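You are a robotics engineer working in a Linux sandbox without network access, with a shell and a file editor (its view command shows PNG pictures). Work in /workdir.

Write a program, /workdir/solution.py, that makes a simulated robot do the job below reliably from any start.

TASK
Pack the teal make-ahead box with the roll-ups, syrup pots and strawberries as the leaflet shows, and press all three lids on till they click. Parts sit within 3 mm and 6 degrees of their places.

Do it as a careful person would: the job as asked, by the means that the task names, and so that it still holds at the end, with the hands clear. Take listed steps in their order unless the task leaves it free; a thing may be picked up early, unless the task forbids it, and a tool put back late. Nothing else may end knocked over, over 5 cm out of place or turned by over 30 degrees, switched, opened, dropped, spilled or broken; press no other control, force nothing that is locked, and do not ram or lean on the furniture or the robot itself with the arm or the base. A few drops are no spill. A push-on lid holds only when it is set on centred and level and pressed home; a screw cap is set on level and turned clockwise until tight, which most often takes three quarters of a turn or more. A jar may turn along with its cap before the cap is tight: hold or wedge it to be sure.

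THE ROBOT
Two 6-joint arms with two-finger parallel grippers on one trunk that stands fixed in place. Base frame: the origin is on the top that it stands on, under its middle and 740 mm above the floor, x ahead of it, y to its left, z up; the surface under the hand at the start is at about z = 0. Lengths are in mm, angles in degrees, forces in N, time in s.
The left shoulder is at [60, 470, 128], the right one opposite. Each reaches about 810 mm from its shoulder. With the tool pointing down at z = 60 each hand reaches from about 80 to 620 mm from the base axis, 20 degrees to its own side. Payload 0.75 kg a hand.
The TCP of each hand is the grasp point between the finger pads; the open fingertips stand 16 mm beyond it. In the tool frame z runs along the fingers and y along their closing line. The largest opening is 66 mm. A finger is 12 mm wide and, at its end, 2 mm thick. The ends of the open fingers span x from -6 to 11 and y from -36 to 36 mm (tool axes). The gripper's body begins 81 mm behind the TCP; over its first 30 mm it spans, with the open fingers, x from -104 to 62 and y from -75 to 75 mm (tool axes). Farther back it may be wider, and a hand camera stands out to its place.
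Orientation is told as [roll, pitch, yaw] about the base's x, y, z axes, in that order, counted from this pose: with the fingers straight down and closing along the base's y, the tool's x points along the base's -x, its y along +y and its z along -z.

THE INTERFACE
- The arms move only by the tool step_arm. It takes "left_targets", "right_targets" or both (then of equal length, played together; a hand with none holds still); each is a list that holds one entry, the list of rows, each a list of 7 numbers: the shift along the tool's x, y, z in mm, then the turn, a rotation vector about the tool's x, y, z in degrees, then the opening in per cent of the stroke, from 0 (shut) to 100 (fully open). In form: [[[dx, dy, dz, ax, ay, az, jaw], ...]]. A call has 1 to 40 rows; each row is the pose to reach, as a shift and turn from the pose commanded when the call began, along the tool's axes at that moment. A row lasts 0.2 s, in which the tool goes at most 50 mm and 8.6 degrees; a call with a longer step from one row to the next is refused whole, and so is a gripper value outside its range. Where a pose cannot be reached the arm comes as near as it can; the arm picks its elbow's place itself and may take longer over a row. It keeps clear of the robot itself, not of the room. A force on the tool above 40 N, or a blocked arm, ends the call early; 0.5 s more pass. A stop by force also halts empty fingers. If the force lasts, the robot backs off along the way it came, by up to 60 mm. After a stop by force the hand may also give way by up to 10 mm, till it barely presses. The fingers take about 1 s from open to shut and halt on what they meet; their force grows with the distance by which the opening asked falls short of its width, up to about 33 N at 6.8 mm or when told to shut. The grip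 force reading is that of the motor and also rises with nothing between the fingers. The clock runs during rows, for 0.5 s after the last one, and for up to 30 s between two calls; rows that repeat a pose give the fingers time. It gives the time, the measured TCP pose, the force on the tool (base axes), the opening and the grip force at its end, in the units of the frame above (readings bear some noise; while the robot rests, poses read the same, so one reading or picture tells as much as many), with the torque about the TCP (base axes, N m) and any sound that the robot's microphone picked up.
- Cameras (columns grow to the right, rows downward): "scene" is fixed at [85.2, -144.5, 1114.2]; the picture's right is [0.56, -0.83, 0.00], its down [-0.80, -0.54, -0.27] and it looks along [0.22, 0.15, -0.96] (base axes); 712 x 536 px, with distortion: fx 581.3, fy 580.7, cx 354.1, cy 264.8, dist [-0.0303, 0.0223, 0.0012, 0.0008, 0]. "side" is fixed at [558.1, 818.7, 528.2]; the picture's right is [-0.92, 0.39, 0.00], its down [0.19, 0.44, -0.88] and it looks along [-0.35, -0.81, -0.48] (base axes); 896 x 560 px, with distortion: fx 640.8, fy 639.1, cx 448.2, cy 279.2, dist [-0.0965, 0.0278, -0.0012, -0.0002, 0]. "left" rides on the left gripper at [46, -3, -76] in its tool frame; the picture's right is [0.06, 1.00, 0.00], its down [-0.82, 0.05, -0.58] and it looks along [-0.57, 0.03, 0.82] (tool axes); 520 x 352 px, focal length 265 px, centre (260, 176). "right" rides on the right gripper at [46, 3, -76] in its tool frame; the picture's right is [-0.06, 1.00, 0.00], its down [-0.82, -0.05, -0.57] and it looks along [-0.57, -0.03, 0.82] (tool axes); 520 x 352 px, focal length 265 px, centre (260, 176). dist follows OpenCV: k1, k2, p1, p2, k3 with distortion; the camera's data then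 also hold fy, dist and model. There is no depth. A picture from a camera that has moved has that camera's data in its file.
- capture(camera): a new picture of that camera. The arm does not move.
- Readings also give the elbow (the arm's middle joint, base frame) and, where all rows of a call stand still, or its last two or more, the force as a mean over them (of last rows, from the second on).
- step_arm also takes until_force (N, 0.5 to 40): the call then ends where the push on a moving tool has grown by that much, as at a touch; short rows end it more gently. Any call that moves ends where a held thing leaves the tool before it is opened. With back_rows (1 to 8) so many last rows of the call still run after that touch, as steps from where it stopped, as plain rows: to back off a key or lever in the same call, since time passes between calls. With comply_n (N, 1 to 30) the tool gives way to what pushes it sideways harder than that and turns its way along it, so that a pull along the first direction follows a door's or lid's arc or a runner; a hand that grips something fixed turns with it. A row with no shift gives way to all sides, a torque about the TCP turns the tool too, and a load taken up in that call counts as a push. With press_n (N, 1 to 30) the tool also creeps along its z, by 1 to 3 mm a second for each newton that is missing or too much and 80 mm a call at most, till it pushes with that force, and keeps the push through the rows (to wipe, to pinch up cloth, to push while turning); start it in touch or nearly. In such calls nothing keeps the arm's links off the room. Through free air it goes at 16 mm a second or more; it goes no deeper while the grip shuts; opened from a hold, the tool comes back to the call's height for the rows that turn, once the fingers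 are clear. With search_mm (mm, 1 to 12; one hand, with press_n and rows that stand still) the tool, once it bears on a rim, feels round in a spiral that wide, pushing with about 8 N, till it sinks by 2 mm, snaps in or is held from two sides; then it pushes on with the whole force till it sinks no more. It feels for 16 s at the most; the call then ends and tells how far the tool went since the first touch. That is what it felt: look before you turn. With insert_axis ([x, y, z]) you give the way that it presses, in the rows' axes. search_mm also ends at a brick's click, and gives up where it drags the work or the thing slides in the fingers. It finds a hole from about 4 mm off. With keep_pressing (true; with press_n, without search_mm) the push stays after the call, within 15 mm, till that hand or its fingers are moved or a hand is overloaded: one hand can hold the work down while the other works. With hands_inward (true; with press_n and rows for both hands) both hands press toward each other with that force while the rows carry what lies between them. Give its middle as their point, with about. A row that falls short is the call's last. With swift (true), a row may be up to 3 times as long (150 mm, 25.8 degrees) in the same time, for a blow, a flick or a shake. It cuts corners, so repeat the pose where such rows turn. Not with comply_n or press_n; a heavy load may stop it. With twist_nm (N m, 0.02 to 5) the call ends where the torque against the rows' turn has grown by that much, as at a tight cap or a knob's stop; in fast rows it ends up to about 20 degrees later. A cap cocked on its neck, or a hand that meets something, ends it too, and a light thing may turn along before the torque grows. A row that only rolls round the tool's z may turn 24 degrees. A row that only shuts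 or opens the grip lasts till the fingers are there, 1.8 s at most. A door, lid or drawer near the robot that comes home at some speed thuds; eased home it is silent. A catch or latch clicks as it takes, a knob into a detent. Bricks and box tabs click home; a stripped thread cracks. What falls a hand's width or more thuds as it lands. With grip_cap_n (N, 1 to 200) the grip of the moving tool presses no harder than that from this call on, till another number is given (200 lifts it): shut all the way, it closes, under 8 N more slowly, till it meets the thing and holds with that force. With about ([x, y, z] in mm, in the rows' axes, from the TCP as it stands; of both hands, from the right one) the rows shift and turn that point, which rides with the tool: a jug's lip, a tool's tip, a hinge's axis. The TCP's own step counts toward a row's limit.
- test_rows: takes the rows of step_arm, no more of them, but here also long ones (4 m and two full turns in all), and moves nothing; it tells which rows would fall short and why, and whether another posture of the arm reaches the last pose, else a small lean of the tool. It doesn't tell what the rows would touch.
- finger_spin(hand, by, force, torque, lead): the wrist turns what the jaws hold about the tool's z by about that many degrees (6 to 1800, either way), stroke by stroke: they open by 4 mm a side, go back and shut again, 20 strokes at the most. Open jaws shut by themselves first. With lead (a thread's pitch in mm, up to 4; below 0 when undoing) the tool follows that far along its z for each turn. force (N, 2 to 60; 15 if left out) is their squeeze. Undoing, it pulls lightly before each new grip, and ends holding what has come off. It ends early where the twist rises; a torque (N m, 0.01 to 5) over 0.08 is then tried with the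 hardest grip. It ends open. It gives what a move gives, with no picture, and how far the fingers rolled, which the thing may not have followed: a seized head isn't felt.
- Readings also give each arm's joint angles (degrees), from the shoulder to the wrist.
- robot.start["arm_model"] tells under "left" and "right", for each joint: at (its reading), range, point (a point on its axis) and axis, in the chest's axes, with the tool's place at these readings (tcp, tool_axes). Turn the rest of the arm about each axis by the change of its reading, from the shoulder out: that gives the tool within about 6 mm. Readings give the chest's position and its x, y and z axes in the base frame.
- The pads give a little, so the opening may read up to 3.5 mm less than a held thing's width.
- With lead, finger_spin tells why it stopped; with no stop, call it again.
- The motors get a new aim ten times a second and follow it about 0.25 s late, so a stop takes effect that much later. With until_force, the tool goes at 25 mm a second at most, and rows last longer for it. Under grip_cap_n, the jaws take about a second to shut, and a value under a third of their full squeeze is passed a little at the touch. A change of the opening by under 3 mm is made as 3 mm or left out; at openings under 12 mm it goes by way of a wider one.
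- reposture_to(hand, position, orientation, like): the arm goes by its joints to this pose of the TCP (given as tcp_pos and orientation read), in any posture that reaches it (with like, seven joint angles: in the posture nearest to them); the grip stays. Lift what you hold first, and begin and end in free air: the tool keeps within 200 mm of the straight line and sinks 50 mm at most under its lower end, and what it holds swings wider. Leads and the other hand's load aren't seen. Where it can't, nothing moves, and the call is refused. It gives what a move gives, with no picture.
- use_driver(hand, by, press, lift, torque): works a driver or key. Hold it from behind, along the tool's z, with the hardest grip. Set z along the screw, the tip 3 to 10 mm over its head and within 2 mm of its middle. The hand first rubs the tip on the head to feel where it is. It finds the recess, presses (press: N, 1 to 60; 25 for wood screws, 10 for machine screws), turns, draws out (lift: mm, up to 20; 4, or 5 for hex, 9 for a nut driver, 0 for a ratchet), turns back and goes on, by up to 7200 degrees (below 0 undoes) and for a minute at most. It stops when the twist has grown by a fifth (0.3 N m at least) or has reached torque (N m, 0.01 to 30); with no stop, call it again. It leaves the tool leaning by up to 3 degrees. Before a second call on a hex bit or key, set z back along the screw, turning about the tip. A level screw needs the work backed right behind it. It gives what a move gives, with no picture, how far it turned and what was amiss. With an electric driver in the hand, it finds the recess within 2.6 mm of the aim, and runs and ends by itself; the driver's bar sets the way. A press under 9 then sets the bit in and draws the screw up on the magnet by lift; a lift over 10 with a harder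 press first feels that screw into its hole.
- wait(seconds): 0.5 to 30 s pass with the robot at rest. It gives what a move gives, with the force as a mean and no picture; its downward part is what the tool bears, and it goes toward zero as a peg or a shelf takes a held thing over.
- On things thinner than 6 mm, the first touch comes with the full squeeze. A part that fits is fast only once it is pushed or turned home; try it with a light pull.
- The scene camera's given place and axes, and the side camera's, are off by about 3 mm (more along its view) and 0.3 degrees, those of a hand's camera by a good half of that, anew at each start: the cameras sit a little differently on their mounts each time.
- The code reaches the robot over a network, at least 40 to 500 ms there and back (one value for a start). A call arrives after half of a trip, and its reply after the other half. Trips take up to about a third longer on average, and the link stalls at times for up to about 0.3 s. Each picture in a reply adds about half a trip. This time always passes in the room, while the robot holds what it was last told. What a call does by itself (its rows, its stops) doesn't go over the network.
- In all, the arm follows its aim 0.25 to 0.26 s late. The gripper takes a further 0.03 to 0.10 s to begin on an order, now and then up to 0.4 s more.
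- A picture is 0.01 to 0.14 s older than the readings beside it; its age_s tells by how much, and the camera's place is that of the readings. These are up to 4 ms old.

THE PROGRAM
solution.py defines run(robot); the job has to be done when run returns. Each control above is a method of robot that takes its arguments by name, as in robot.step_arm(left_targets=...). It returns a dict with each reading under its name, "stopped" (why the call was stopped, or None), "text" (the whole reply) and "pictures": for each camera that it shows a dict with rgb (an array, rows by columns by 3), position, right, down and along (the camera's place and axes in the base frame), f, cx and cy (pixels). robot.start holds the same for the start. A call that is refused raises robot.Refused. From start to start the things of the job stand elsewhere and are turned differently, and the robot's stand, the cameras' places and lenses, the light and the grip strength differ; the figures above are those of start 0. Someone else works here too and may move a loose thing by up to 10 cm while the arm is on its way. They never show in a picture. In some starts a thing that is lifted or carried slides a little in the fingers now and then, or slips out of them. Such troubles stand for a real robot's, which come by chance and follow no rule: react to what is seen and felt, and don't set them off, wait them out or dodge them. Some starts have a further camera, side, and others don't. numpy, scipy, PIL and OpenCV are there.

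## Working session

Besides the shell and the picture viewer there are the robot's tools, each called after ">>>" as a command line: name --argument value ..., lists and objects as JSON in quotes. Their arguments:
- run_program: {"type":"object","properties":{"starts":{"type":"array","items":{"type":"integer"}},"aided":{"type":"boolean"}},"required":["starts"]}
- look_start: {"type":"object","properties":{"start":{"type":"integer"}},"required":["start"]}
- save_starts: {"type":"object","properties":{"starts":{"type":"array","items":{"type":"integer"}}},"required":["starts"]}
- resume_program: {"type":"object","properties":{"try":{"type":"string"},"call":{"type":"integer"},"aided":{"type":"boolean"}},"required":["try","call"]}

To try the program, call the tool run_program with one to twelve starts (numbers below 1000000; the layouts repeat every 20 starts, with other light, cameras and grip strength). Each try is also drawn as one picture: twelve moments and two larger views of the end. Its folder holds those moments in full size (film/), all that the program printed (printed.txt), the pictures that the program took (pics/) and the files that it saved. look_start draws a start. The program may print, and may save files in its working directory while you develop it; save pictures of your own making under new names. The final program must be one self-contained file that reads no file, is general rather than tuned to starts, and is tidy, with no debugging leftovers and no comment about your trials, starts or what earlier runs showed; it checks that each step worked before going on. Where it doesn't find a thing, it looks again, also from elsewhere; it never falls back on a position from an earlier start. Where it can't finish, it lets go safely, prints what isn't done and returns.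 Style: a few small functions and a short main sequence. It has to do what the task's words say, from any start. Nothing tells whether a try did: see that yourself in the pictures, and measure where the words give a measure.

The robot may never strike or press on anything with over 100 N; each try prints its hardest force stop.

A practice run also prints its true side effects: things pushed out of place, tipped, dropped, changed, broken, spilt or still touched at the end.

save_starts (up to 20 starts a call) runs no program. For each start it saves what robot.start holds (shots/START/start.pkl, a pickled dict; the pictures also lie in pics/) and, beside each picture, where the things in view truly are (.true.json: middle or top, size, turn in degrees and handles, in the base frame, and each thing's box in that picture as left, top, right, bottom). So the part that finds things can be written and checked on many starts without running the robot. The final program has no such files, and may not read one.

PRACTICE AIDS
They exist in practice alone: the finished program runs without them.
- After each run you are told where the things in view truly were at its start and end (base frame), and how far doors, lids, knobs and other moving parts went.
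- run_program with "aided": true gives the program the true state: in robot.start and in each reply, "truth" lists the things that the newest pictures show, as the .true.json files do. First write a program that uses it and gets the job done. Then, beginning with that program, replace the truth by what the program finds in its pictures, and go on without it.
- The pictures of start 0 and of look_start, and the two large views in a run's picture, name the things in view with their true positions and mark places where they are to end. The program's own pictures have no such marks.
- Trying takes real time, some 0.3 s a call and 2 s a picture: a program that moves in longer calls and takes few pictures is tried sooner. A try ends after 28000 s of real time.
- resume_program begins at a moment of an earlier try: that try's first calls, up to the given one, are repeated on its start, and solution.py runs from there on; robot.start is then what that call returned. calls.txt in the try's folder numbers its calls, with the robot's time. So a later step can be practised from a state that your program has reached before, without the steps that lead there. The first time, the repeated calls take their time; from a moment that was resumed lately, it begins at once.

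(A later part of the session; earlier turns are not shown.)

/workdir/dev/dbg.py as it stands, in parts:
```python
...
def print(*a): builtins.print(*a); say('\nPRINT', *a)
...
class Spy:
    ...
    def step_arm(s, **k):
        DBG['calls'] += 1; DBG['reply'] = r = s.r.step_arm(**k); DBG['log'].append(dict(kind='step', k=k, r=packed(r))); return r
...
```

View /workdir/w/s.png

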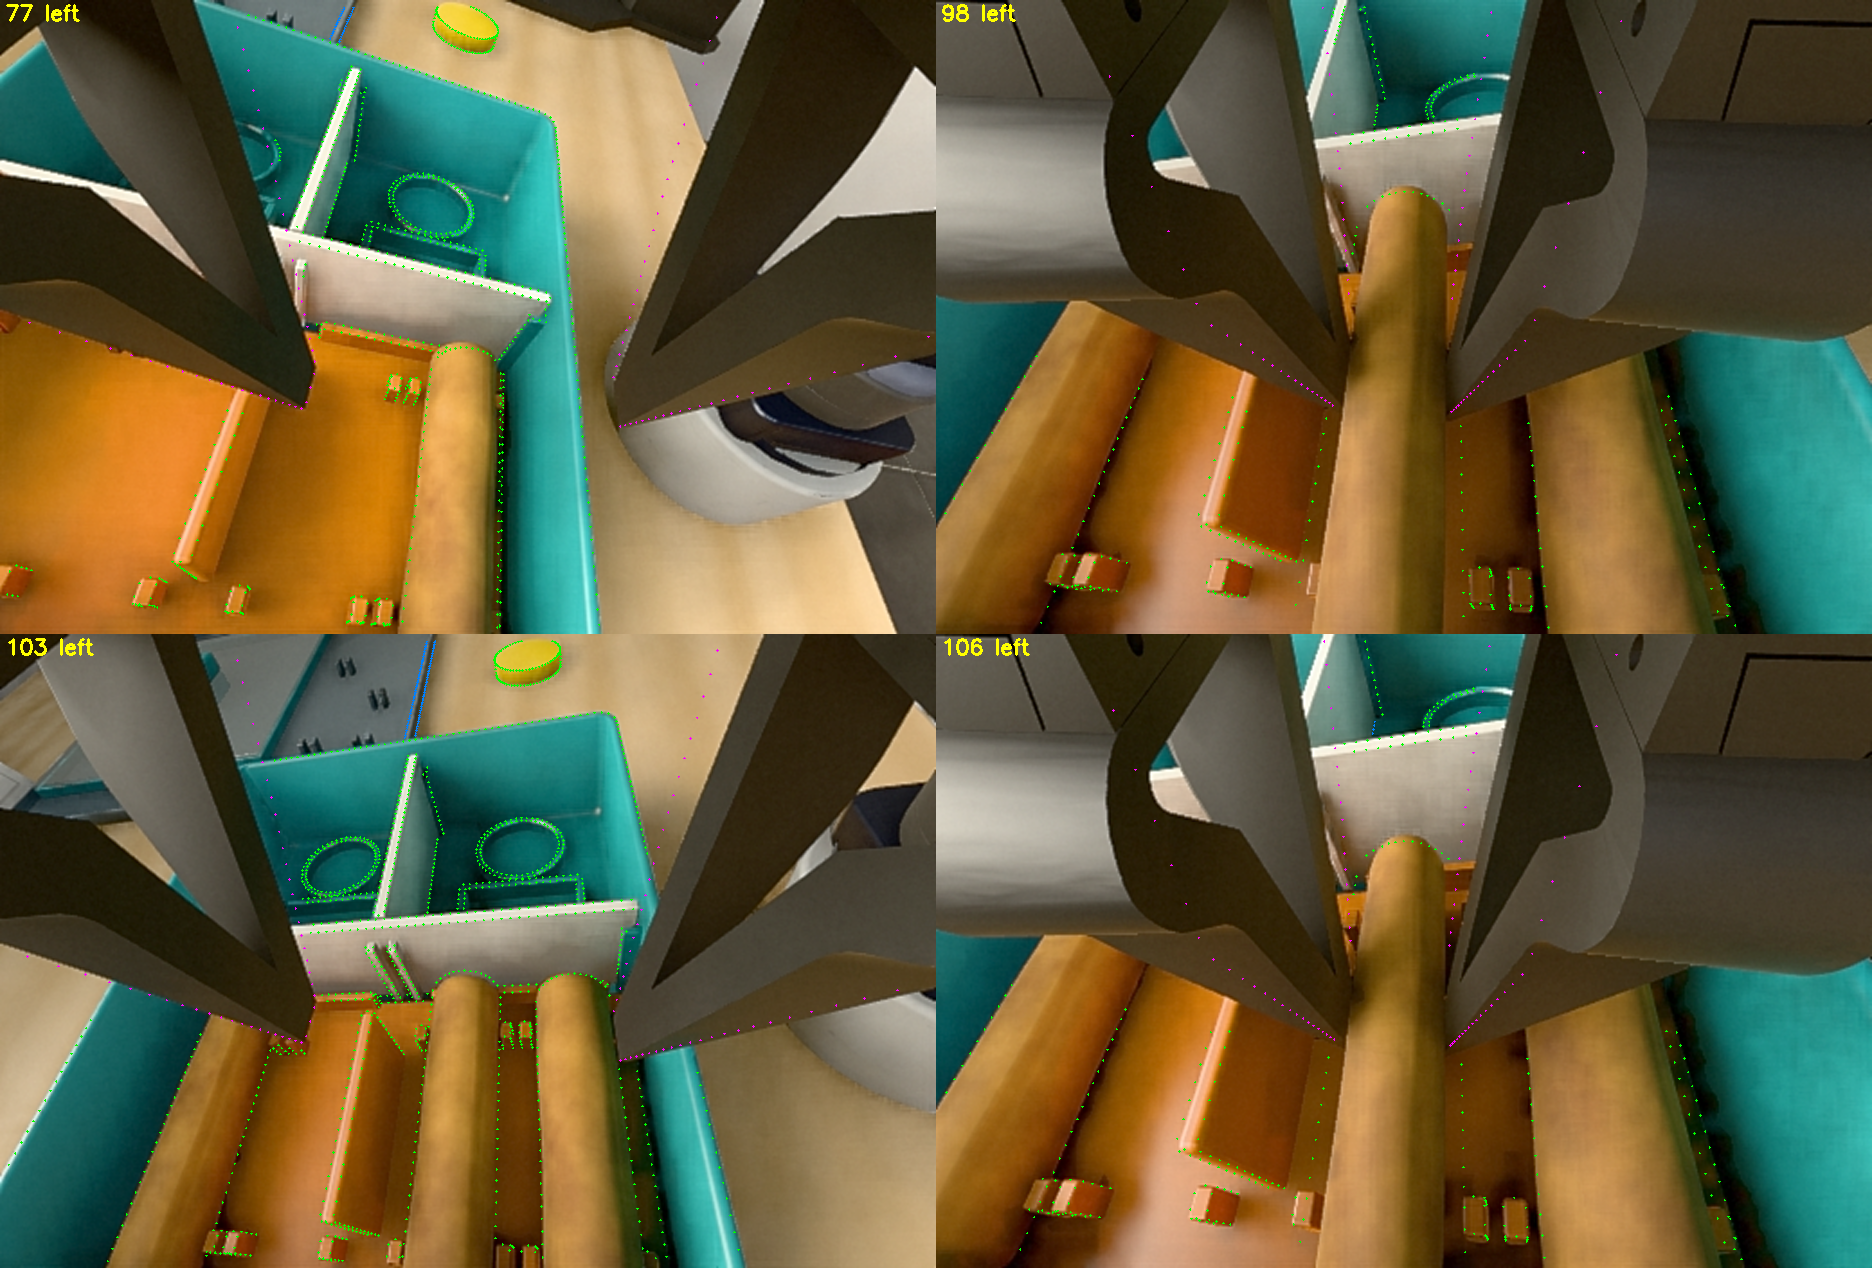

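```bash
cd /workdir && cat dev/rollgrip.py; python3 dev/rollgrip.py 032 | head -70; grep -l "broken" runs/*/*.txt | head; ls runs/032_start60
```

```text
"""rollgrip.py RUNPREFIX...: opening / grip force along each roll-up carry"""
import sys, glob, re
for pat in sys.argv[1:]:
  for d in sorted(glob.glob(f'/workdir/runs/{pat}*')):
    try: L=open(d+'/trace.txt').read().split('\n')
    except Exception: continue
    seq=None
    for l in L:
        if l.startswith('-- grasp roll-up'): seq=[]; first=None
        elif seq is not None and l.startswith('  #'):
            m=re.search(r'#(\d+) t=\d+ (\w) .*tilt ([\d.]+)\) o([\d.]+) F\[[^]]*\] g([-\d.]+)',l)
            if not m: continue
            if 'grip_cap_n' in l: seq=[]; first=(m.group(1),m.group(2),m.group(3))
            if first and m.group(2)==first[1]: seq.append((float(m.group(4)),float(m.group(5))))
        elif seq and (l.startswith('-- let_go') or l.startswith('-- recover')):
            print(d.split('/')[-1],first,' '.join('%.1f/%.1f'%s for s in seq[:7]), l[3:10]); seq=None
032_start60 ('184', 'l', '17.1') 20.5/9.3 20.5/4.8 20.5/4.3 20.5/5.3 20.5/4.8 20.5/5.2 20.5/4.6 let_go 
032_start60 ('218', 'l', '17.0') 20.3/1.5 21.1/3.8 21.1/3.8 21.1/3.8 21.1/3.6 21.1/4.2 21.1/3.8 let_go 
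032_start60 ('251', 'l', '11.0') 19.0/9.1 19.6/4.7 19.6/4.4 19.6/4.9 19.6/4.4 19.6/4.9 19.6/4.2 let_go 
032_start60 ('277', 'l', '11.0') 19.0/7.3 19.2/4.5 19.2/4.3 19.2/4.4 let_go 
032_start60 ('294', 'l', '11.0') 17.9/4.3 18.9/4.8 18.9/5.2 let_go 
032_start60 ('335', 'l', '11.2') 21.6/3.6 21.6/3.1 21.6/3.7 21.6/3.4 21.6/4.0 21.6/3.7 21.6/3.6 let_go 
032_start61 ('189', 'l', '17.1') 21.6/4.1 21.4/3.9 21.4/3.4 21.4/3.1 21.4/3.6 21.4/3.8 21.4/3.7 let_go 
032_start61 ('220', 'l', '16.9') 22.9/2.2 21.6/3.7 21.6/4.1 21.6/4.2 21.6/3.4 21.6/4.3 21.6/3.8 let_go 
032_start61 ('253', 'l', '11.2') 21.2/3.5 21.2/4.2 21.2/4.3 21.2/3.9 21.2/3.9 21.2/4.1 21.2/3.9 let_go 
032_start61 ('286', 'l', '11.1') 21.6/4.4 21.4/4.3 21.4/4.2 21.4/4.7 21.4/4.0 21.4/3.6 21.4/4.0 let_go 
032_start69 ('211', 'l', '17.3') 19.6/0.4 20.0/4.0 20.0/4.5 20.0/4.4 20.0/4.2 20.0/4.4 20.0/3.8 let_go 
032_start69 ('243', 'l', '17.1') 20.8/2.1 21.2/3.7 21.2/4.1 21.2/4.4 21.2/3.9 21.2/3.6 21.2/3.6 let_go 
032_start69 ('315', 'l', '16.9') 20.8/1.3 21.6/4.4 21.6/4.2 21.6/3.9 21.6/4.7 21.6/4.0 21.6/4.0 let_go 
032_start69 ('346', 'l', '11.1') 22.0/10.7 21.2/4.1 21.2/4.2 21.2/4.3 21.2/3.9 21.2/4.1 21.2/4.1 let_go 
032_start71 ('185', 'l', '17.1') 22.0/3.0 22.0/3.6 22.0/3.2 22.0/3.2 22.0/3.6 22.0/3.5 22.0/3.6 let_go 
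032_start71 ('216', 'l', '16.9') 21.2/4.8 21.2/4.3 21.2/4.5 21.2/4.6 21.2/4.9 21.2/4.6 21.2/4.9 let_go 
032_start71 ('248', 'l', '10.5') 21.2/3.8 21.2/4.4 21.2/4.1 21.2/4.4 21.2/3.8 21.2/4.5 21.2/4.3 let_go 
032_start71 ('280', 'l', '11.0') 21.8/3.5 21.6/3.8 21.6/3.4 21.6/3.4 21.6/3.3 21.6/3.8 21.6/3.8 let_go 
032_start72 ('182', 'l', '17.2') 21.7/3.8 21.7/3.2 21.7/3.6 21.7/3.1 21.7/3.6 21.7/2.7 21.7/3.4 let_go 
032_start72 ('214', 'l', '16.9') 21.7/3.5 21.7/3.5 21.7/3.9 21.7/3.7 21.7/3.3 21.7/3.3 21.7/3.2 let_go 
032_start72 ('246', 'l', '11.0') 19.8/11.0 20.5/4.3 20.5/5.0 20.5/4.7 20.5/5.0 20.5/4.5 20.5/4.9 let_go 
032_start72 ('278', 'l', '11.1') 19.8/0.5 20.1/4.2 20.1/4.2 20.1/4.4 20.1/4.4 20.1/4.4 20.1/4.7 let_go 
032_start72 ('306', 'l', '11.0') 19.4/4.2 19.8/4.7 19.8/4.3 19.8/4.8 let_go 
032_start72 ('531', 'l', '11.1') 20.9/2.8 20.9/2.1 20.9/2.7 20.9/2.7 20.9/2.8 let_go 
032_start72 ('549', 'l', '11.2') 19.4/2.1 19.4/5.1 19.4/5.3 let_go 
032_start72 ('565', 'l', '10.9') 18.6/12.4 19.0/4.8 19.0/4.5 let_go 
032_start73 ('182', 'l', '17.4') 21.7/3.0 21.7/3.3 21.7/3.6 21.7/3.5 21.7/3.5 21.7/3.3 21.7/3.3 let_go 
032_start73 ('215', 'l', '17.0') 21.4/4.2 21.4/4.3 21.4/4.2 21.4/4.0 21.4/4.3 21.4/4.3 21.4/4.5 let_go 
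032_start73 ('246', 'l', '11.0') 22.3/2.7 22.3/2.7 22.3/3.1 21.1/4.7 21.1/3.9 21.1/4.0 21.1/4.5 let_go 
032_start73 ('273', 'l', '11.2') 21.4/3.5 21.4/3.3 21.4/2.9 21.4/3.4 let_go 
032_start73 ('290', 'l', '11.3') 22.0/2.7 22.0/2.6 let_go 
032_start73 ('305', 'l', '11.2') 19.8/8.1 20.8/4.6 let_go 
032_start73 ('325', 'l', '11.0') 21.1/4.5 21.1/4.4 21.1/4.3 21.1/5.0 21.1/4.4 21.1/4.5 21.1/4.8 let_go 
032_start74 ('186', 'l', '17.3') 21.6/3.0 21.6/3.4 21.6/3.2 21.6/3.0 21.6/3.4 21.6/3.2 21.6/3.1 let_go 
032_start74 ('215', 'l', '17.1') 21.0/7.7 21.0/4.3 21.0/4.3 let_go 
032_start74 ('231', 'l', '17.1') 21.3/4.0 21.3/3.2 21.3/3.0 21.3/3.7 let_go 
032_start74 ('276', 'l', '17.4') 21.3/4.3 21.3/4.9 21.3/4.3 21.3/4.3 21.3/4.6 21.3/4.5 21.3/4.0 let_go 
032_start74 ('330', 'l', '10.8') 20.7/6.5 21.3/4.2 21.3/4.6 21.3/4.0 21.3/4.2 21.3/4.1 21.3/4.7 let_go 
032_start74 ('365', 'l', '10.9') 20.7/1.2 21.3/3.5 let_go 
032_start74 ('385', 'l', '10.9') 20.4/9.2 21.0/5.1 21.0/5.2 21.0/5.1 21.0/4.5 21.0/5.0 21.0/4.3 let_go 
032_start75 ('220', 'l', '17.6') 20.2/8.6 20.2/4.6 20.2/4.7 20.2/5.5 20.2/5.4 20.2/5.0 20.2/4.7 let_go 
032_start75 ('252', 'l', '16.7') 20.6/7.3 20.9/4.4 20.9/4.2 20.9/4.8 20.9/4.1 20.9/4.0 20.9/4.4 let_go 
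032_start75 ('283', 'l', '11.0') 20.7/5.5 20.6/5.5 20.6/5.3 20.6/5.2 20.6/5.6 20.6/5.3 20.6/5.4 let_go 
032_start75 ('317', 'l', '10.8') 21.6/3.4 21.8/3.5 21.8/3.5 21.8/3.9 21.8/3.1 21.8/3.4 21.8/2.9 let_go 
032_start76 ('197', 'l', '17.2') 19.9/9.4 20.3/4.3 20.3/4.5 20.3/4.3 20.3/4.3 20.3/3.9 20.3/3.9 let_go 
032_start76 ('228', 'l', '17.0') 22.0/3.2 22.0/3.3 22.0/3.0 22.0/3.0 22.0/3.5 22.0/3.5 22.0/3.3 let_go 
032_start76 ('260', 'l', '11.0') 22.0/2.7 22.0/3.5 22.0/2.4 22.0/3.0 22.0/2.9 22.0/2.5 22.0/2.8 let_go 
032_start76 ('292', 'l', '11.3') 20.3/10.7 20.7/4.0 20.7/4.2 20.7/4.4 20.7/4.4 20.7/4.6 20.7/4.1 let_go 
032_start77 ('202', 'l', '17.3') 20.9/2.1 21.2/3.5 21.2/3.5 21.2/4.1 21.2/4.0 21.2/3.7 21.2/3.7 let_go 
032_start77 ('230', 'l', '17.1') 20.5/7.9 21.2/3.6 let_go 
032_start77 ('250', 'l', '16.9') 20.9/4.2 21.2/4.5 21.2/4.5 21.2/4.7 21.2/5.1 21.2/4.7 21.2/4.0 let_go 
032_start77 ('277', 'l', '17.1') 20.5/2.3 20.9/4.9 20.9/4.4 20.9/4.3 20.9/4.7 let_go 
032_start77 ('338', 'l', '16.9') 20.9/1.7 20.9/4.9 20.9/4.7 let_go 
032_start77 ('354', 'l', '17.0') 21.2/4.7 20.9/4.3 20.9/4.6 20.9/4.2 let_go 
032_start77 ('395', 'l', '17.1') 22.0/3.0 22.0/3.2 let_go 
032_start77 ('410', 'l', '16.9') 19.4/9.3 20.2/4.9 20.2/4.5 20.2/5.2 20.2/4.8 let_go 
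032_start77 ('456', 'l', '11.1') 20.2/9.3 20.9/5.1 20.9/5.2 20.9/4.5 20.9/4.7 20.9/4.2 20.9/4.3 let_go 
032_start77 ('490', 'l', '11.1') 21.2/4.8 21.2/4.7 21.2/4.4 let_go 
032_start77 ('511', 'l', '11.0') 22.3/2.8 22.3/2.0 22.3/2.7 22.3/2.9 22.3/3.1 22.3/2.5 22.3/2.9 let_go 
calls.txt
film
film.png
log.pkl
pics
printed.txt
solution.py
trace.txt
```

```bash
cd /workdir && cat dev/ex_roll.py | head -60; cat dev/exlib.py | head -40; cat dev/mk.sh
```

```text
def _run(robot):
    room, seats = Room(robot), leaflet()
    survey(room)
    seats[0].pose = free_spot(room); seats[0].thing = room.box
    rolls = sorted([t for t in room.things if t.kind is ROLL], key=lambda t: -t.place()[0, 3])
    arm = room.arms['left']
    for thing, (cap, n, pre) in zip(rolls, PLAN[int(robot.start['left_tcp_pos'][0] * 10) % 2]):
        seat = Seat(ROLL, None, thing.place(), 9, thing=thing)
        grip = min((level(yaw=t) @ ROLL.grips()[0] for t in HALVES), key=lambda g: arm.strain(thing.place() @ g) + swerve_cost(arm, arm.pose, thing.place() @ g))
        approach(room, arm, seat, grip)
        tool = upright(thing.place()) @ grip
        arm.set_jaw(40); arm.move(backed(tool, thing.span_z()[1] + 5), pace=8); arm.move(tool, pace=5, touch=True)
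        out = []
        for k in range(n):
            try:
                arm.set_jaw(pre); arm.set_jaw(0, grip_cap_n=cap); a = (arm.opening, DBG['reply']['left_grasp_force']); arm.set_jaw(0)
                out.append((*a, arm.opening, DBG['reply']['left_grasp_force']))
            except Setback as e: out.append(str(e)[:30])
        print('cap', cap, 'from', pre, out)
        arm.set_jaw(40); arm.draw_back(70)
def watch(*a): pass
PLAN = [[(4, 6, 40), (2.5, 6, 40), (4, 6, 30), (6, 1, 40)], [(3, 6, 40), (2, 6, 40), (3, 6, 30), (8, 1, 40)]]
import numpy as np, pickle, time
from scipy.spatial.transform import Rotation as Rot
R0 = np.diag([-1., 1., -1.])
def rpy(o): return Rot.from_euler('xyz', o, degrees=True).as_matrix() @ R0
SH = {'left': np.array([60., 470, 128]), 'right': np.array([60., -470, 128])}
def ik(side, p, R):
    w = np.array(p, float) - 199.8 * R[:, 2] - SH[side]
    q1 = np.arctan2(w[1], w[0]); r = np.hypot(w[0], w[1]); d = np.linalg.norm(w)
    a, b, off = np.hypot(59.55, 300), 300., np.arctan2(59.55, 300)
    c = (d * d - a * a - b * b) / (2 * a * b)
    if c > 1: return None, d
    e = np.arccos(c)
    q2 = np.arctan2(r, w[2]) - np.arctan2(b * np.sin(e), a + b * np.cos(e)) - off
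    q4 = e + off
    M = Rot.from_euler('ZY', [q1, q2 + q4]).as_matrix().T @ R
    q5, q6, q7 = Rot.from_matrix(M).as_euler('ZYZ')
    return np.degrees([q1, q2, q4, q5, q6, q7]), d
LOG = []
class Arm:
    def __init__(s, robot, side):
        s.robot, s.side = robot, side
        s.r = robot.start
        s.p, s.R = s.pos(), s.rot()
        s.jaw = min(100, 100 * s.r[s.side + '_opening'] / 66)
    def pos(s): return np.array(s.r[s.side + '_tcp_pos'])
    def rot(s): return rpy(s.r[s.side + '_orientation'])
    def rows(s, p, R, jaw, step=40, turn=8):
        d = s.R.T @ (p - s.p); w = Rot.from_matrix(s.R.T @ R).as_rotvec(degrees=True)
        n = int(max(1, np.ceil(np.linalg.norm(d) / step), np.ceil(np.linalg.norm(w) / turn)))
        return [[*(d * k / n), *(w * k / n), jaw] for k in range(1, n + 1)]
    def go(s, p=None, o=None, jaw=None, step=40, hold=0, tag='', **kw):
        p = s.p if p is None else np.array(p, float); R = s.R if o is None else (rpy(o) if np.ndim(o) == 1 else o)
        q, d = ik(s.side, p, R)
        if q is None or d > 602 or q[4] > 125:
            print('UNREACHABLE', s.side, p, o, d, q); return None
        if jaw is not None: s.jaw = jaw
        rows = s.rows(p, R, s.jaw, step); rows += rows[-1:] * hold
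        s.r = s.robot.step_arm(**{s.side + '_targets': [[[float(v) for v in r] for r in rows]]}, **kw)
        s.p, s.R = p, R
        LOG.append(dict(kind='go', side=s.side, tag=tag, p=p, R=R, r=s.r))
#!/bin/bash
cd /workdir; cat dev/src/*.py dev/dbg.py > solution.py && cd w && python3 -c "import sys; sys.path.insert(0,'..'); import solution" && awk 'length>120{print FILENAME": "FNR}' ../dev/src/*.py
```

```bash
cd /workdir && cp solution.py w/solution_032.py && cp -r dev/src w/src_032 && cat > solution.py <<'EOF'
def run(robot):
    def jaw(mm, n=2, **k):
        r = robot.step_arm(left_targets=[[[0, 0, 0, 0, 0, 0, 100 * mm / 66]] * n], **k)
        return '%.1f/%.1f' % (r['left_opening'], r['left_grasp_force'])
    jaw(40, grip_cap_n=4)
    for name, seq in (('20', [20]), ('21,0', [21, 0, 0]), ('22.5,0', [22.5, 0, 0]), ('19.5', [19.5, 19.5]), ('20', [20])):
        for k in range(7):
            print(name, [jaw(w) for w in seq]); jaw(40 if k % 2 else 30)
EOF
grep -n "^ *25[0-2]" runs/032_start60/calls.txt | cut -c1-200
```

```text
250:250 466.4 s step_arm
251:251 469.4 s step_arm
252:252 471.5 s step_arm
```

>>> resume_program --try "032_start60" --call 250 --aided true

```text
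start 60: the program ran to its end; ended at 647 s after 106 calls; force stops 0; side effects: bb roll1 broken; picture: runs/033_start60/film.png
truly, at the start (base frame, mm): make-ahead box middle [344.0, -11.0, 28.0], turned -83.0 degrees; long divider middle [283.0, -260.0, 27.0], turned -90.0 degrees; short divider middle [243.0, -225.0, 27.0], turned -90.0 degrees; roll-up rack middle [395.0, 359.0, 24.0], turned 87.0 degrees; french toast roll-up middle [484.0, 225.0, 22.0], turned -90.0 degrees; french toast roll-up middle [428.0, 225.0, 22.0], turned -90.0 degrees; french toast roll-up middle [372.0, 225.0, 22.0], turned -90.0 degrees; french toast roll-up middle [316.0, 225.0, 22.0], turned -90.0 degrees; syrup pot middle [260.0, 410.0, 21.0], turned -90.0 degrees; garnish strawberry middle [253.0, 260.0, 21.0], turned -90.0 degrees; syrup pot middle [260.0, 335.0, 21.0], turned -90.0 degrees; garnish strawberry middle [253.0, 185.0, 21.0], turned -90.0 degrees; syrup pot lid middle [132.0, -285.0, 5.0], turned 85.0 degrees; syrup pot lid middle [264.0, -447.0, 9.0], turned -79.0 degrees; make-ahead box lid middle [415.0, -315.0, 18.0], turned -90.0 degrees; make-ahead box leaflet middle [630.0, -10.0, 133.0], turned -90.0 degrees
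truly, at the end (base frame, mm): make-ahead box middle [187.0, 4.0, 28.0], turned -90.0 degrees; long divider middle [187.0, -4.0, 27.0], turned 0.0 degrees; short divider middle [187.0, -57.0, 27.0], turned -90.0 degrees; roll-up rack middle [186.0, 57.0, 24.0], turned 90.0 degrees; french toast roll-up middle [484.0, 225.0, 22.0], turned -90.0 degrees; french toast roll-up middle [429.0, 228.0, 18.0], turned -90.0 degrees; french toast roll-up middle [249.0, 57.0, 21.0], turned -90.0 degrees; french toast roll-up middle [121.0, 56.0, 21.0], turned -90.0 degrees; syrup pot middle [260.0, 410.0, 21.0], turned -90.0 degrees; garnish strawberry middle [253.0, 260.0, 21.0], turned -90.0 degrees; syrup pot middle [260.0, 335.0, 21.0], turned -90.0 degrees; garnish strawberry middle [253.0, 185.0, 21.0], turned -90.0 degrees; syrup pot lid middle [132.0, -285.0, 5.0], turned 85.0 degrees; syrup pot lid middle [264.0, -447.0, 9.0], turned -79.0 degrees; make-ahead box lid middle [415.0, -315.0, 18.0], turned -90.0 degrees; roll-up tray middle [365.0, 295.0, 9.0], turned -90.0 degrees
20 ['19.6/2.0']
20 ['20.3/0.0']
20 ['21.3/0.1']
20 ['20.4/0.1']
20 ['21.4/0.1']
20 ['20.4/0.0']
20 ['21.4/0.1']
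21,0 ['20.4/0.0', '17.2/2.7', '17.2/2.4']
21,0 ['20.2/0.0', '15.9/2.4', '16.4/4.9']
21,0 ['21.4/0.2', '16.4/3.5', '16.6/4.8']
21,0 ['20.2/1.6', '19.4/1.9', '19.4/2.1']
21,0 ['17.7/21.6', '16.4/4.0', '16.4/4.0']
21,0 ['20.5/0.6', '17.6/3.1', '17.8/4.3']
21,0 ['21.3/1.0', '20.2/3.0', '20.2/2.7']
22.5,0 ['21.1/2.0', '18.2/4.7', '18.3/5.0']
22.5,0 ['23.3/0.0', '17.8/1.1', '18.7/4.0']
22.5,0 ['23.7/0.2', '17.9/3.0', '18.5/4.2']
22.5,0 ['23.4/0.0', '19.2/3.9', '19.2/4.1']
22.5,0 ['21.7/1.3', '20.7/1.8', '20.7/2.2']
22.5,0 ['23.7/0.2', '20.0/7.5', '19.8/3.2']
22.5,0 ['23.8/0.0', '19.9/3.4', '20.0/3.3']
19.5 ['20.0/2.3', '19.9/0.0']
19.5 ['19.9/0.0', '19.9/0.0']
19.5 ['20.9/0.1', '20.9/0.1']
19.5 ['19.9/0.0', '19.9/0.1']
19.5 ['20.9/0.1', '20.9/0.1']
19.5 ['19.9/0.0', '19.9/0.0']
19.5 ['20.9/0.1', '20.9/0.0']
20 ['19.9/0.0']
20 ['19.9/0.0']
20 ['20.9/0.2']
20 ['19.9/0.0']
20 ['20.9/0.0']
20 ['19.9/0.1']
20 ['20.9/0.0']
```

```bash
cd /workdir && cat > solution.py <<'EOF'
def run(robot):
    def jaw(mm, n=2, **k):
        r = robot.step_arm(left_targets=[[[0, 0, 0, 0, 0, 0, 100 * mm / 66]] * n], **k)
        return '%.1f/%.1f(%.0f)' % (r['left_opening'], r['left_grasp_force'], r['clock'] * 10 % 1000)
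    for first in (1, 2, 3):
        for k in range(10):
            print(first, jaw((40, 29, 34)[k % 3]), [jaw(0, grip_cap_n=first), jaw(0, grip_cap_n=4), jaw(0)])
    jaw(40)
EOF
```

```text
(no output)
```

>>> resume_program --try "032_start60" --call 250 --aided true

```text
start 60: the program ran to its end; ended at 672 s after 121 calls; force stops 0; side effects: bb roll1 broken; picture: runs/034_start60/film.png
truly, at the start (base frame, mm): make-ahead box middle [344.0, -11.0, 28.0], turned -83.0 degrees; long divider middle [283.0, -260.0, 27.0], turned -90.0 degrees; short divider middle [243.0, -225.0, 27.0], turned -90.0 degrees; roll-up rack middle [395.0, 359.0, 24.0], turned 87.0 degrees; french toast roll-up middle [484.0, 225.0, 22.0], turned -90.0 degrees; french toast roll-up middle [428.0, 225.0, 22.0], turned -90.0 degrees; french toast roll-up middle [372.0, 225.0, 22.0], turned -90.0 degrees; french toast roll-up middle [316.0, 225.0, 22.0], turned -90.0 degrees; syrup pot middle [260.0, 410.0, 21.0], turned -90.0 degrees; garnish strawberry middle [253.0, 260.0, 21.0], turned -90.0 degrees; syrup pot middle [260.0, 335.0, 21.0], turned -90.0 degrees; garnish strawberry middle [253.0, 185.0, 21.0], turned -90.0 degrees; syrup pot lid middle [132.0, -285.0, 5.0], turned 85.0 degrees; syrup pot lid middle [264.0, -447.0, 9.0], turned -79.0 degrees; make-ahead box lid middle [415.0, -315.0, 18.0], turned -90.0 degrees; make-ahead box leaflet middle [630.0, -10.0, 133.0], turned -90.0 degrees
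truly, at the end (base frame, mm): make-ahead box middle [187.0, 4.0, 28.0], turned -90.0 degrees; long divider middle [187.0, -4.0, 27.0], turned 0.0 degrees; short divider middle [187.0, -57.0, 27.0], turned -90.0 degrees; roll-up rack middle [186.0, 57.0, 24.0], turned 90.0 degrees; french toast roll-up middle [483.0, 225.0, 22.0], turned -90.0 degrees; french toast roll-up middle [425.0, 224.0, 22.0], turned -90.0 degrees; french toast roll-up middle [249.0, 57.0, 21.0], turned -90.0 degrees; french toast roll-up middle [121.0, 56.0, 21.0], turned -90.0 degrees; syrup pot middle [259.0, 411.0, 21.0], turned -90.0 degrees; garnish strawberry middle [252.0, 260.0, 21.0], turned -90.0 degrees; syrup pot middle [259.0, 336.0, 21.0], turned -90.0 degrees; garnish strawberry middle [252.0, 185.0, 21.0], turned -90.0 degrees; syrup pot lid middle [132.0, -285.0, 5.0], turned 85.0 degrees; syrup pot lid middle [264.0, -447.0, 9.0], turned -79.0 degrees; make-ahead box lid middle [415.0, -315.0, 18.0], turned -90.0 degrees; roll-up tray middle [364.0, 295.0, 9.0], turned -90.0 degrees
1 41.0/0.1(676) ['22.2/2.8(699)', '22.1/3.1(712)', '22.0/3.1(725)']
1 29.0/0.0(740) ['22.6/2.0(757)', '20.0/4.2(776)', '20.0/4.1(789)']
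1 34.1/0.1(804) ['21.6/1.9(825)', '21.3/2.1(838)', '21.3/2.7(851)']
1 40.3/0.0(866) ['21.8/1.6(891)', '19.4/4.6(910)', '19.2/3.9(923)']
1 29.2/0.1(938) ['22.5/0.8(955)', '19.2/5.3(973)', '19.2/4.6(986)']
1 34.2/0.1(5) ['18.9/7.8(32)', '19.5/3.9(45)', '19.5/3.6(58)']
1 39.5/0.1(73) ['21.1/2.1(98)', '18.9/4.9(116)', '18.9/4.9(129)']
1 28.9/0.1(144) ['21.4/0.8(163)', '18.2/4.0(182)', '18.3/4.8(195)']
1 34.3/0.0(210) ['20.8/1.4(237)', '18.2/4.9(255)', '18.2/4.8(268)']
1 40.2/0.1(283) ['21.4/0.4(308)', '18.5/4.6(327)', '18.5/4.5(340)']
2 40.4/0.1(357) ['18.9/3.6(383)', '18.9/3.7(395)', '18.9/3.9(408)']
2 28.9/0.1(423) ['19.8/1.9(442)', '17.7/2.6(460)', '18.3/4.5(473)']
2 34.3/0.0(488) ['17.2/4.6(515)', '18.5/3.9(528)', '18.5/4.2(541)']
2 40.6/0.0(558) ['19.6/2.5(582)', '18.5/4.2(600)', '18.5/4.6(614)']
2 28.5/0.0(628) ['19.5/2.7(645)', '19.2/3.1(658)', '19.2/2.9(671)']
2 34.3/0.1(686) ['18.7/3.6(709)', '18.6/3.4(722)', '18.6/3.7(735)']
2 39.6/0.0(750) ['17.2/2.0(781)', '18.3/4.3(794)', '18.3/4.5(807)']
2 29.2/0.1(822) ['19.8/1.2(841)', '19.5/2.7(854)', '19.5/2.0(866)']
2 33.5/0.0(881) ['17.2/9.8(912)', '18.1/4.9(925)', '17.9/5.1(937)']
2 40.0/0.1(954) ['16.9/9.3(984)', '17.9/5.1(997)', '17.9/5.6(10)']
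3 39.9/0.0(27) ['19.1/2.7(54)', '19.1/2.9(67)', '19.0/2.5(80)']
3 29.0/0.0(95) ['17.2/10.0(119)', '17.9/4.4(132)', '17.9/4.2(145)']
3 34.1/0.1(160) ['18.1/4.4(188)', '18.1/4.1(201)', '18.1/4.4(214)']
3 40.0/0.0(231) ['19.2/2.8(258)', '16.9/8.9(276)', '17.6/5.0(289)']
3 28.6/0.1(307) ['19.4/2.0(326)', '19.2/1.8(339)', '19.2/1.7(352)']
3 34.2/0.1(367) ['19.2/2.2(390)', '19.0/2.5(403)', '19.0/2.1(416)']
3 40.0/0.0(431) ['19.1/3.0(458)', '19.1/1.9(471)', '17.7/5.2(489)']
3 28.6/0.1(504) ['19.4/2.3(523)', '18.1/3.9(542)', '18.1/4.2(555)']
3 34.1/0.1(572) ['19.2/2.4(595)', '19.0/2.8(608)', '19.0/3.0(621)']
3 40.0/0.0(640) ['19.0/2.2(667)', '18.5/4.0(685)', '18.5/3.7(698)']
```

```bash
cd /workdir && cat > solution.py <<'EOF'
def run(robot):
    def jaw(mm, n=2, **k):
        r = robot.step_arm(left_targets=[[[0, 0, 0, 0, 0, 0, 100 * mm / 66]] * n], **k)
        return '%.1f/%.1f' % (r['left_opening'], r['left_grasp_force'])
    for first in (2.5, 3):
        for k in range(12):
            print(first, jaw((41.6, 29.6, 34.6, 31.6, 37.6, 33)[k % 6]), [jaw(0, grip_cap_n=first), jaw(0), jaw(0)])
    jaw(40)
EOF
```

```text
(no output)
```

>>> resume_program --try "032_start60" --call 250 --aided true

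```text
start 60: the program ran to its end; ended at 626 s after 97 calls; force stops 0; side effects: bb roll1 broken; picture: runs/035_start60/film.png
truly, at the start (base frame, mm): make-ahead box middle [344.0, -11.0, 28.0], turned -83.0 degrees; long divider middle [283.0, -260.0, 27.0], turned -90.0 degrees; short divider middle [243.0, -225.0, 27.0], turned -90.0 degrees; roll-up rack middle [395.0, 359.0, 24.0], turned 87.0 degrees; french toast roll-up middle [484.0, 225.0, 22.0], turned -90.0 degrees; french toast roll-up middle [428.0, 225.0, 22.0], turned -90.0 degrees; french toast roll-up middle [372.0, 225.0, 22.0], turned -90.0 degrees; french toast roll-up middle [316.0, 225.0, 22.0], turned -90.0 degrees; syrup pot middle [260.0, 410.0, 21.0], turned -90.0 degrees; garnish strawberry middle [253.0, 260.0, 21.0], turned -90.0 degrees; syrup pot middle [260.0, 335.0, 21.0], turned -90.0 degrees; garnish strawberry middle [253.0, 185.0, 21.0], turned -90.0 degrees; syrup pot lid middle [132.0, -285.0, 5.0], turned 85.0 degrees; syrup pot lid middle [264.0, -447.0, 9.0], turned -79.0 degrees; make-ahead box lid middle [415.0, -315.0, 18.0], turned -90.0 degrees; make-ahead box leaflet middle [630.0, -10.0, 133.0], turned -90.0 degrees
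truly, at the end (base frame, mm): make-ahead box middle [187.0, 4.0, 28.0], turned -90.0 degrees; long divider middle [187.0, -4.0, 27.0], turned 0.0 degrees; short divider middle [187.0, -57.0, 27.0], turned -90.0 degrees; roll-up rack middle [186.0, 57.0, 24.0], turned 90.0 degrees; french toast roll-up middle [483.0, 225.0, 22.0], turned -90.0 degrees; french toast roll-up middle [425.0, 228.0, 22.0], turned -90.0 degrees; french toast roll-up middle [249.0, 57.0, 21.0], turned -90.0 degrees; french toast roll-up middle [121.0, 56.0, 21.0], turned -90.0 degrees; syrup pot middle [260.0, 411.0, 21.0], turned -90.0 degrees; garnish strawberry middle [252.0, 260.0, 21.0], turned -90.0 degrees; syrup pot middle [259.0, 336.0, 21.0], turned -90.0 degrees; garnish strawberry middle [252.0, 185.0, 21.0], turned -90.0 degrees; syrup pot lid middle [132.0, -285.0, 5.0], turned 85.0 degrees; syrup pot lid middle [264.0, -447.0, 9.0], turned -79.0 degrees; make-ahead box lid middle [415.0, -315.0, 18.0], turned -90.0 degrees; roll-up tray middle [364.0, 295.0, 9.0], turned -90.0 degrees
2.5 41.0/0.1 ['22.9/1.6', '22.9/2.1', '22.9/2.3']
2.5 29.9/0.1 ['19.8/1.0', '20.2/3.2', '20.2/3.7']
2.5 34.2/0.0 ['21.8/1.8', '21.8/1.6', '21.8/2.2']
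2.5 31.9/0.2 ['20.0/5.1', '19.9/4.2', '19.9/5.0']
2.5 38.0/0.1 ['19.2/2.0', '19.5/4.3', '19.5/4.8']
2.5 33.5/0.1 ['21.2/1.6', '21.1/2.0', '21.1/1.9']
2.5 41.1/0.1 ['20.5/2.6', '20.5/3.1', '20.5/2.6']
2.5 29.5/0.0 ['18.7/11.4', '19.0/4.6', '19.0/4.7']
2.5 35.0/0.1 ['19.4/3.7', '19.4/3.7', '19.4/3.4']
2.5 31.5/0.1 ['18.7/2.9', '19.1/3.8', '19.0/3.5']
2.5 38.0/0.1 ['20.7/1.7', '20.7/1.7', '20.7/1.5']
2.5 32.8/0.1 ['18.3/2.8', '18.9/3.7', '18.9/4.3']
3 41.9/0.2 ['18.2/9.5', '18.6/4.3', '18.6/3.9']
3 29.6/0.0 ['17.6/9.4', '18.3/4.7', '18.3/4.5']
3 34.3/0.0 ['17.6/2.9', '18.2/4.6', '18.3/4.3']
3 31.3/0.3 ['19.5/2.5', '19.5/3.0', '19.5/2.0']
3 37.4/0.2 ['19.5/2.5', '19.5/2.7', '19.5/2.2']
3 32.5/0.1 ['17.3/8.6', '18.1/4.7', '18.1/4.6']
3 41.1/0.1 ['19.9/2.2', '19.9/2.1', '19.9/2.2']
3 29.9/0.0 ['18.7/3.5', '18.9/3.7', '18.9/3.6']
3 34.8/0.1 ['19.8/1.7', '19.8/2.0', '19.8/2.6']
3 31.9/0.0 ['19.8/2.2', '19.8/2.4', '19.8/2.5']
3 37.7/0.0 ['19.8/1.2', '19.8/1.8', '19.8/2.0']
3 32.8/0.0 ['17.7/11.1', '18.1/5.4', '18.1/4.9']
```

```bash
cd /workdir && cat > solution.py <<'EOF'
import numpy as np
def run(robot):
    def jaw(*mms, **k):
        r = robot.step_arm(left_targets=[[[0, 0, 0, 0, 0, 0, 100 * mm / 66] for mm in mms]], **k)
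        return '%.1f/%.1f(%.0f)' % (r['left_opening'], r['left_grasp_force'], r['clock'] * 10 % 1000)
    for k in range(18):
        w = (41.6, 29.6, 34.6, 31.6, 37.6, 33)[k % 6]
        a = jaw(w, w, grip_cap_n=4)
        ramp = np.arange(20.5, w - 3, 3.1)[::-1]
        print(a, jaw(*np.repeat(ramp, 1 + k // 6).tolist()), jaw(20.5, 20.5))
    jaw(40)
EOF
```

```text
(no output)
```

>>> resume_program --try "032_start60" --call 250 --aided true

```text
start 60: the program ran to its end; ended at 567 s after 55 calls; force stops 0; side effects: bb roll1 broken; picture: runs/036_start60/film.png
truly, at the start (base frame, mm): make-ahead box middle [344.0, -11.0, 28.0], turned -83.0 degrees; long divider middle [283.0, -260.0, 27.0], turned -90.0 degrees; short divider middle [243.0, -225.0, 27.0], turned -90.0 degrees; roll-up rack middle [395.0, 359.0, 24.0], turned 87.0 degrees; french toast roll-up middle [484.0, 225.0, 22.0], turned -90.0 degrees; french toast roll-up middle [428.0, 225.0, 22.0], turned -90.0 degrees; french toast roll-up middle [372.0, 225.0, 22.0], turned -90.0 degrees; french toast roll-up middle [316.0, 225.0, 22.0], turned -90.0 degrees; syrup pot middle [260.0, 410.0, 21.0], turned -90.0 degrees; garnish strawberry middle [253.0, 260.0, 21.0], turned -90.0 degrees; syrup pot middle [260.0, 335.0, 21.0], turned -90.0 degrees; garnish strawberry middle [253.0, 185.0, 21.0], turned -90.0 degrees; syrup pot lid middle [132.0, -285.0, 5.0], turned 85.0 degrees; syrup pot lid middle [264.0, -447.0, 9.0], turned -79.0 degrees; make-ahead box lid middle [415.0, -315.0, 18.0], turned -90.0 degrees; make-ahead box leaflet middle [630.0, -10.0, 133.0], turned -90.0 degrees
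truly, at the end (base frame, mm): make-ahead box middle [187.0, 4.0, 28.0], turned -90.0 degrees; long divider middle [187.0, -4.0, 27.0], turned 0.0 degrees; short divider middle [187.0, -57.0, 27.0], turned -90.0 degrees; roll-up rack middle [186.0, 57.0, 24.0], turned 90.0 degrees; french toast roll-up middle [483.0, 225.0, 22.0], turned -90.0 degrees; french toast roll-up middle [425.0, 227.0, 20.0], turned -90.0 degrees; french toast roll-up middle [249.0, 57.0, 21.0], turned -90.0 degrees; french toast roll-up middle [121.0, 56.0, 21.0], turned -90.0 degrees; syrup pot middle [260.0, 410.0, 21.0], turned -90.0 degrees; garnish strawberry middle [253.0, 260.0, 21.0], turned -90.0 degrees; syrup pot middle [260.0, 335.0, 21.0], turned -90.0 degrees; garnish strawberry middle [253.0, 185.0, 21.0], turned -90.0 degrees; syrup pot lid middle [132.0, -285.0, 5.0], turned 85.0 degrees; syrup pot lid middle [264.0, -447.0, 9.0], turned -79.0 degrees; make-ahead box lid middle [415.0, -315.0, 18.0], turned -90.0 degrees; roll-up tray middle [365.0, 295.0, 9.0], turned -90.0 degrees
41.0/0.1(676) 22.4/7.2(700) 21.3/2.9(713)
29.4/0.0(728) 21.3/3.0(748) 21.3/2.3(761)
34.3/0.1(776) 20.5/7.8(795) 21.2/2.9(808)
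31.2/0.0(823) 20.8/8.5(839) 21.2/3.6(852)
37.2/0.1(869) 21.1/7.6(891) 20.5/0.0(898)
32.6/0.2(913) 21.2/0.2(930) 21.2/0.1(943)
41.2/0.0(958) 19.4/0.8(995) 19.4/0.9(8)
29.4/0.0(23) 18.7/0.4(44) 21.7/0.1(57)
34.7/0.0(72) 19.8/0.2(99) 19.8/0.1(112)
31.9/0.0(127) 20.8/0.1(150) 20.8/0.0(162)
37.8/0.0(179) 19.9/0.0(215) 19.9/0.3(228)
32.9/0.0(243) 21.8/0.0(268) 21.8/0.1(281)
41.9/0.1(298) 19.1/0.8(346) 19.1/0.9(359)
29.1/0.1(374) 21.1/0.2(399) 21.1/0.0(412)
34.1/0.1(427) 19.4/1.1(460) 19.4/1.0(473)
31.5/0.1(488) 19.6/0.5(515) 19.6/0.2(528)
37.6/0.0(543) 20.5/0.3(584) 20.7/0.4(597)
32.8/0.0(612) 19.0/2.3(645) 19.0/2.2(658)
```

```bash
cd /workdir && cp w/solution_032.py solution.py; head -30 dev/slides.py dev/slide3.py; python3 dev/rollgrip.py 02 03 | awk '{n=split($0,a," "); split(a[5],f,"/"); split(a[6],g,"/"); mx=0; for(i=6;i<n;i++){split(a[i],h,"/"); d=g[1]-h[1]; if(d>mx)mx=d}; if(mx>1.0 || a[n]=="recover") print}' | cut -c1-170; python3 dev/rollgrip.py 02 03 | wc -l
```

```text
==> dev/slides.py <==
"""slides.py RUNPREFIX: true pose of held things in the believed tool, per hold"""
import sys; a=sys.argv[1:]; sys.argv=['x']; exec(open('/workdir/dev/lv.py').read().split("if __name__")[0])
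TN={'box':'make-ahead box','rack':'roll-up rack','roll-up':'french toast roll-up','pot lid':'syrup pot lid','strawberry':'garnish strawberry','box lid':'make-ahead box lid'}
for pat in a:
  for f in sorted(glob.glob(f'/workdir/runs/{pat}*/log.pkl')):
    run=f.split('/')[-2]; cur=None; holds=[]
    for n,l in looks(run).items():
        h=[t for t in l['things'] if t[2]]
        if not h: cur=None; continue
        name,P,side,_=h[0]; k=KIND[name]; tr=[u for u in l['truth'] or [] if u['name']==TN.get(name,name)]
        if cur is None: cur=dict(name=name,n=n,z=[],b=[],nom=k.holds[0][2]-k.past+16-(k.top+k.bottom)/2); holds.append(cur)
        if not tr or l['name']!=side: continue
        A=l['arms'][side][0]; mid=carried(P,(0,0,(k.top+k.bottom)/2)); u=min(tr,key=lambda u:norm(u['centre']-mid))
        cur['z'].append(carried(inv(A),u['centre'])[2]-cur['nom']); cur['b'].append(carried(inv(A),mid)[2]-cur['nom'])
    print(run,len(holds),'holds')
    for h in holds:
        if h['z'] and (max(np.abs(h['z'][:4]))>3.5 or max(np.abs(h['b'][:4]))>3.5): print('   ',h['name'],h['n'],'true',np.round(h['z'][:6],1),'believed',np.round(h['b'][:6],1))

==> dev/slide3.py <==
import sys; a=sys.argv[1:]; sys.argv=['x']; exec(open('/workdir/dev/lv.py').read().split("if __name__")[0])
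TN={'box':'make-ahead box','rack':'roll-up rack','roll-up':'french toast roll-up','pot lid':'syrup pot lid','strawberry':'garnish strawberry','box lid':'make-ahead box lid'}
S={}
for pat in a:
  for f in sorted(glob.glob(f'/workdir/runs/{pat}*/log.pkl')):
    run=f.split('/')[-2]; cur=None
    for n,l in looks(run).items():
        h=[(i,t) for i,t in enumerate(l['things']) if t[2]]
        if not h: cur=None; continue
        i,(name,P,side,_)=h[0]; k=KIND[name]; tr=[u for u in l['truth'] or [] if u['name']==TN.get(name,name)]; A=l['arms'][side][0]
        if cur is None: cur=dict(cnt=0,first=inv(A)@P)
        cur['cnt']+=1
        B=[u for u in l['truth'] or [] if u['name']=='make-ahead box']; b=[t for t in l['things'] if t[0]=='box']
        if cur['cnt']!=5 or not tr or not B or name=='box': continue
        e=b[0][1][:3,3]+(0,0,28)-B[0]['centre']; mid=(0,0,(k.top+k.bottom)/2); u=min(tr,key=lambda u:norm(u['centre']-carried(P,mid)))
        G=[inv(level(yaw=t)@g) for g in k.grips() for t in k.turns]; nom=min(G,key=lambda g:norm(twist(inv(g)@cur['first'])))
        d=carried(inv(A),u['centre']+e)-carried(nom,mid); bel=carried(inv(A)@P,mid)-carried(nom,mid); f1=carried(cur['first'],mid)-carried(nom,mid)
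        S.setdefault(name,[]).append((*d,*(bel-d)))
        if d[2]>3.3 or abs(d[0])>2.5 or abs(bel-d).max()>2.5: print(run,n,name,'true',d.round(1),'tilt',u['tilt'],'believed',bel.round(1),'first',f1.round(1))
for k,v in S.items(): v=np.array(v); v=v[abs(v).max(1)<14]; print(k,len(v),'true med',np.median(v[:,:3],0),'belief err mean',v[:,3:].mean(0),'std',v[:,3:].std(0))
031_start60 ('279', 'l', '11.1') 21.6/4.1 21.4/4.2 22.5/2.0 23.8/5.9 recover
031_start69 ('293', 'l', '11.0') 22.0/2.8 22.0/2.8 22.8/1.6 22.4/2.1 recover
032_start73 ('246', 'l', '11.0') 22.3/2.7 22.3/2.7 22.3/3.1 21.1/4.7 21.1/3.9 21.1/4.0 21.1/4.5 let_go 
326
```

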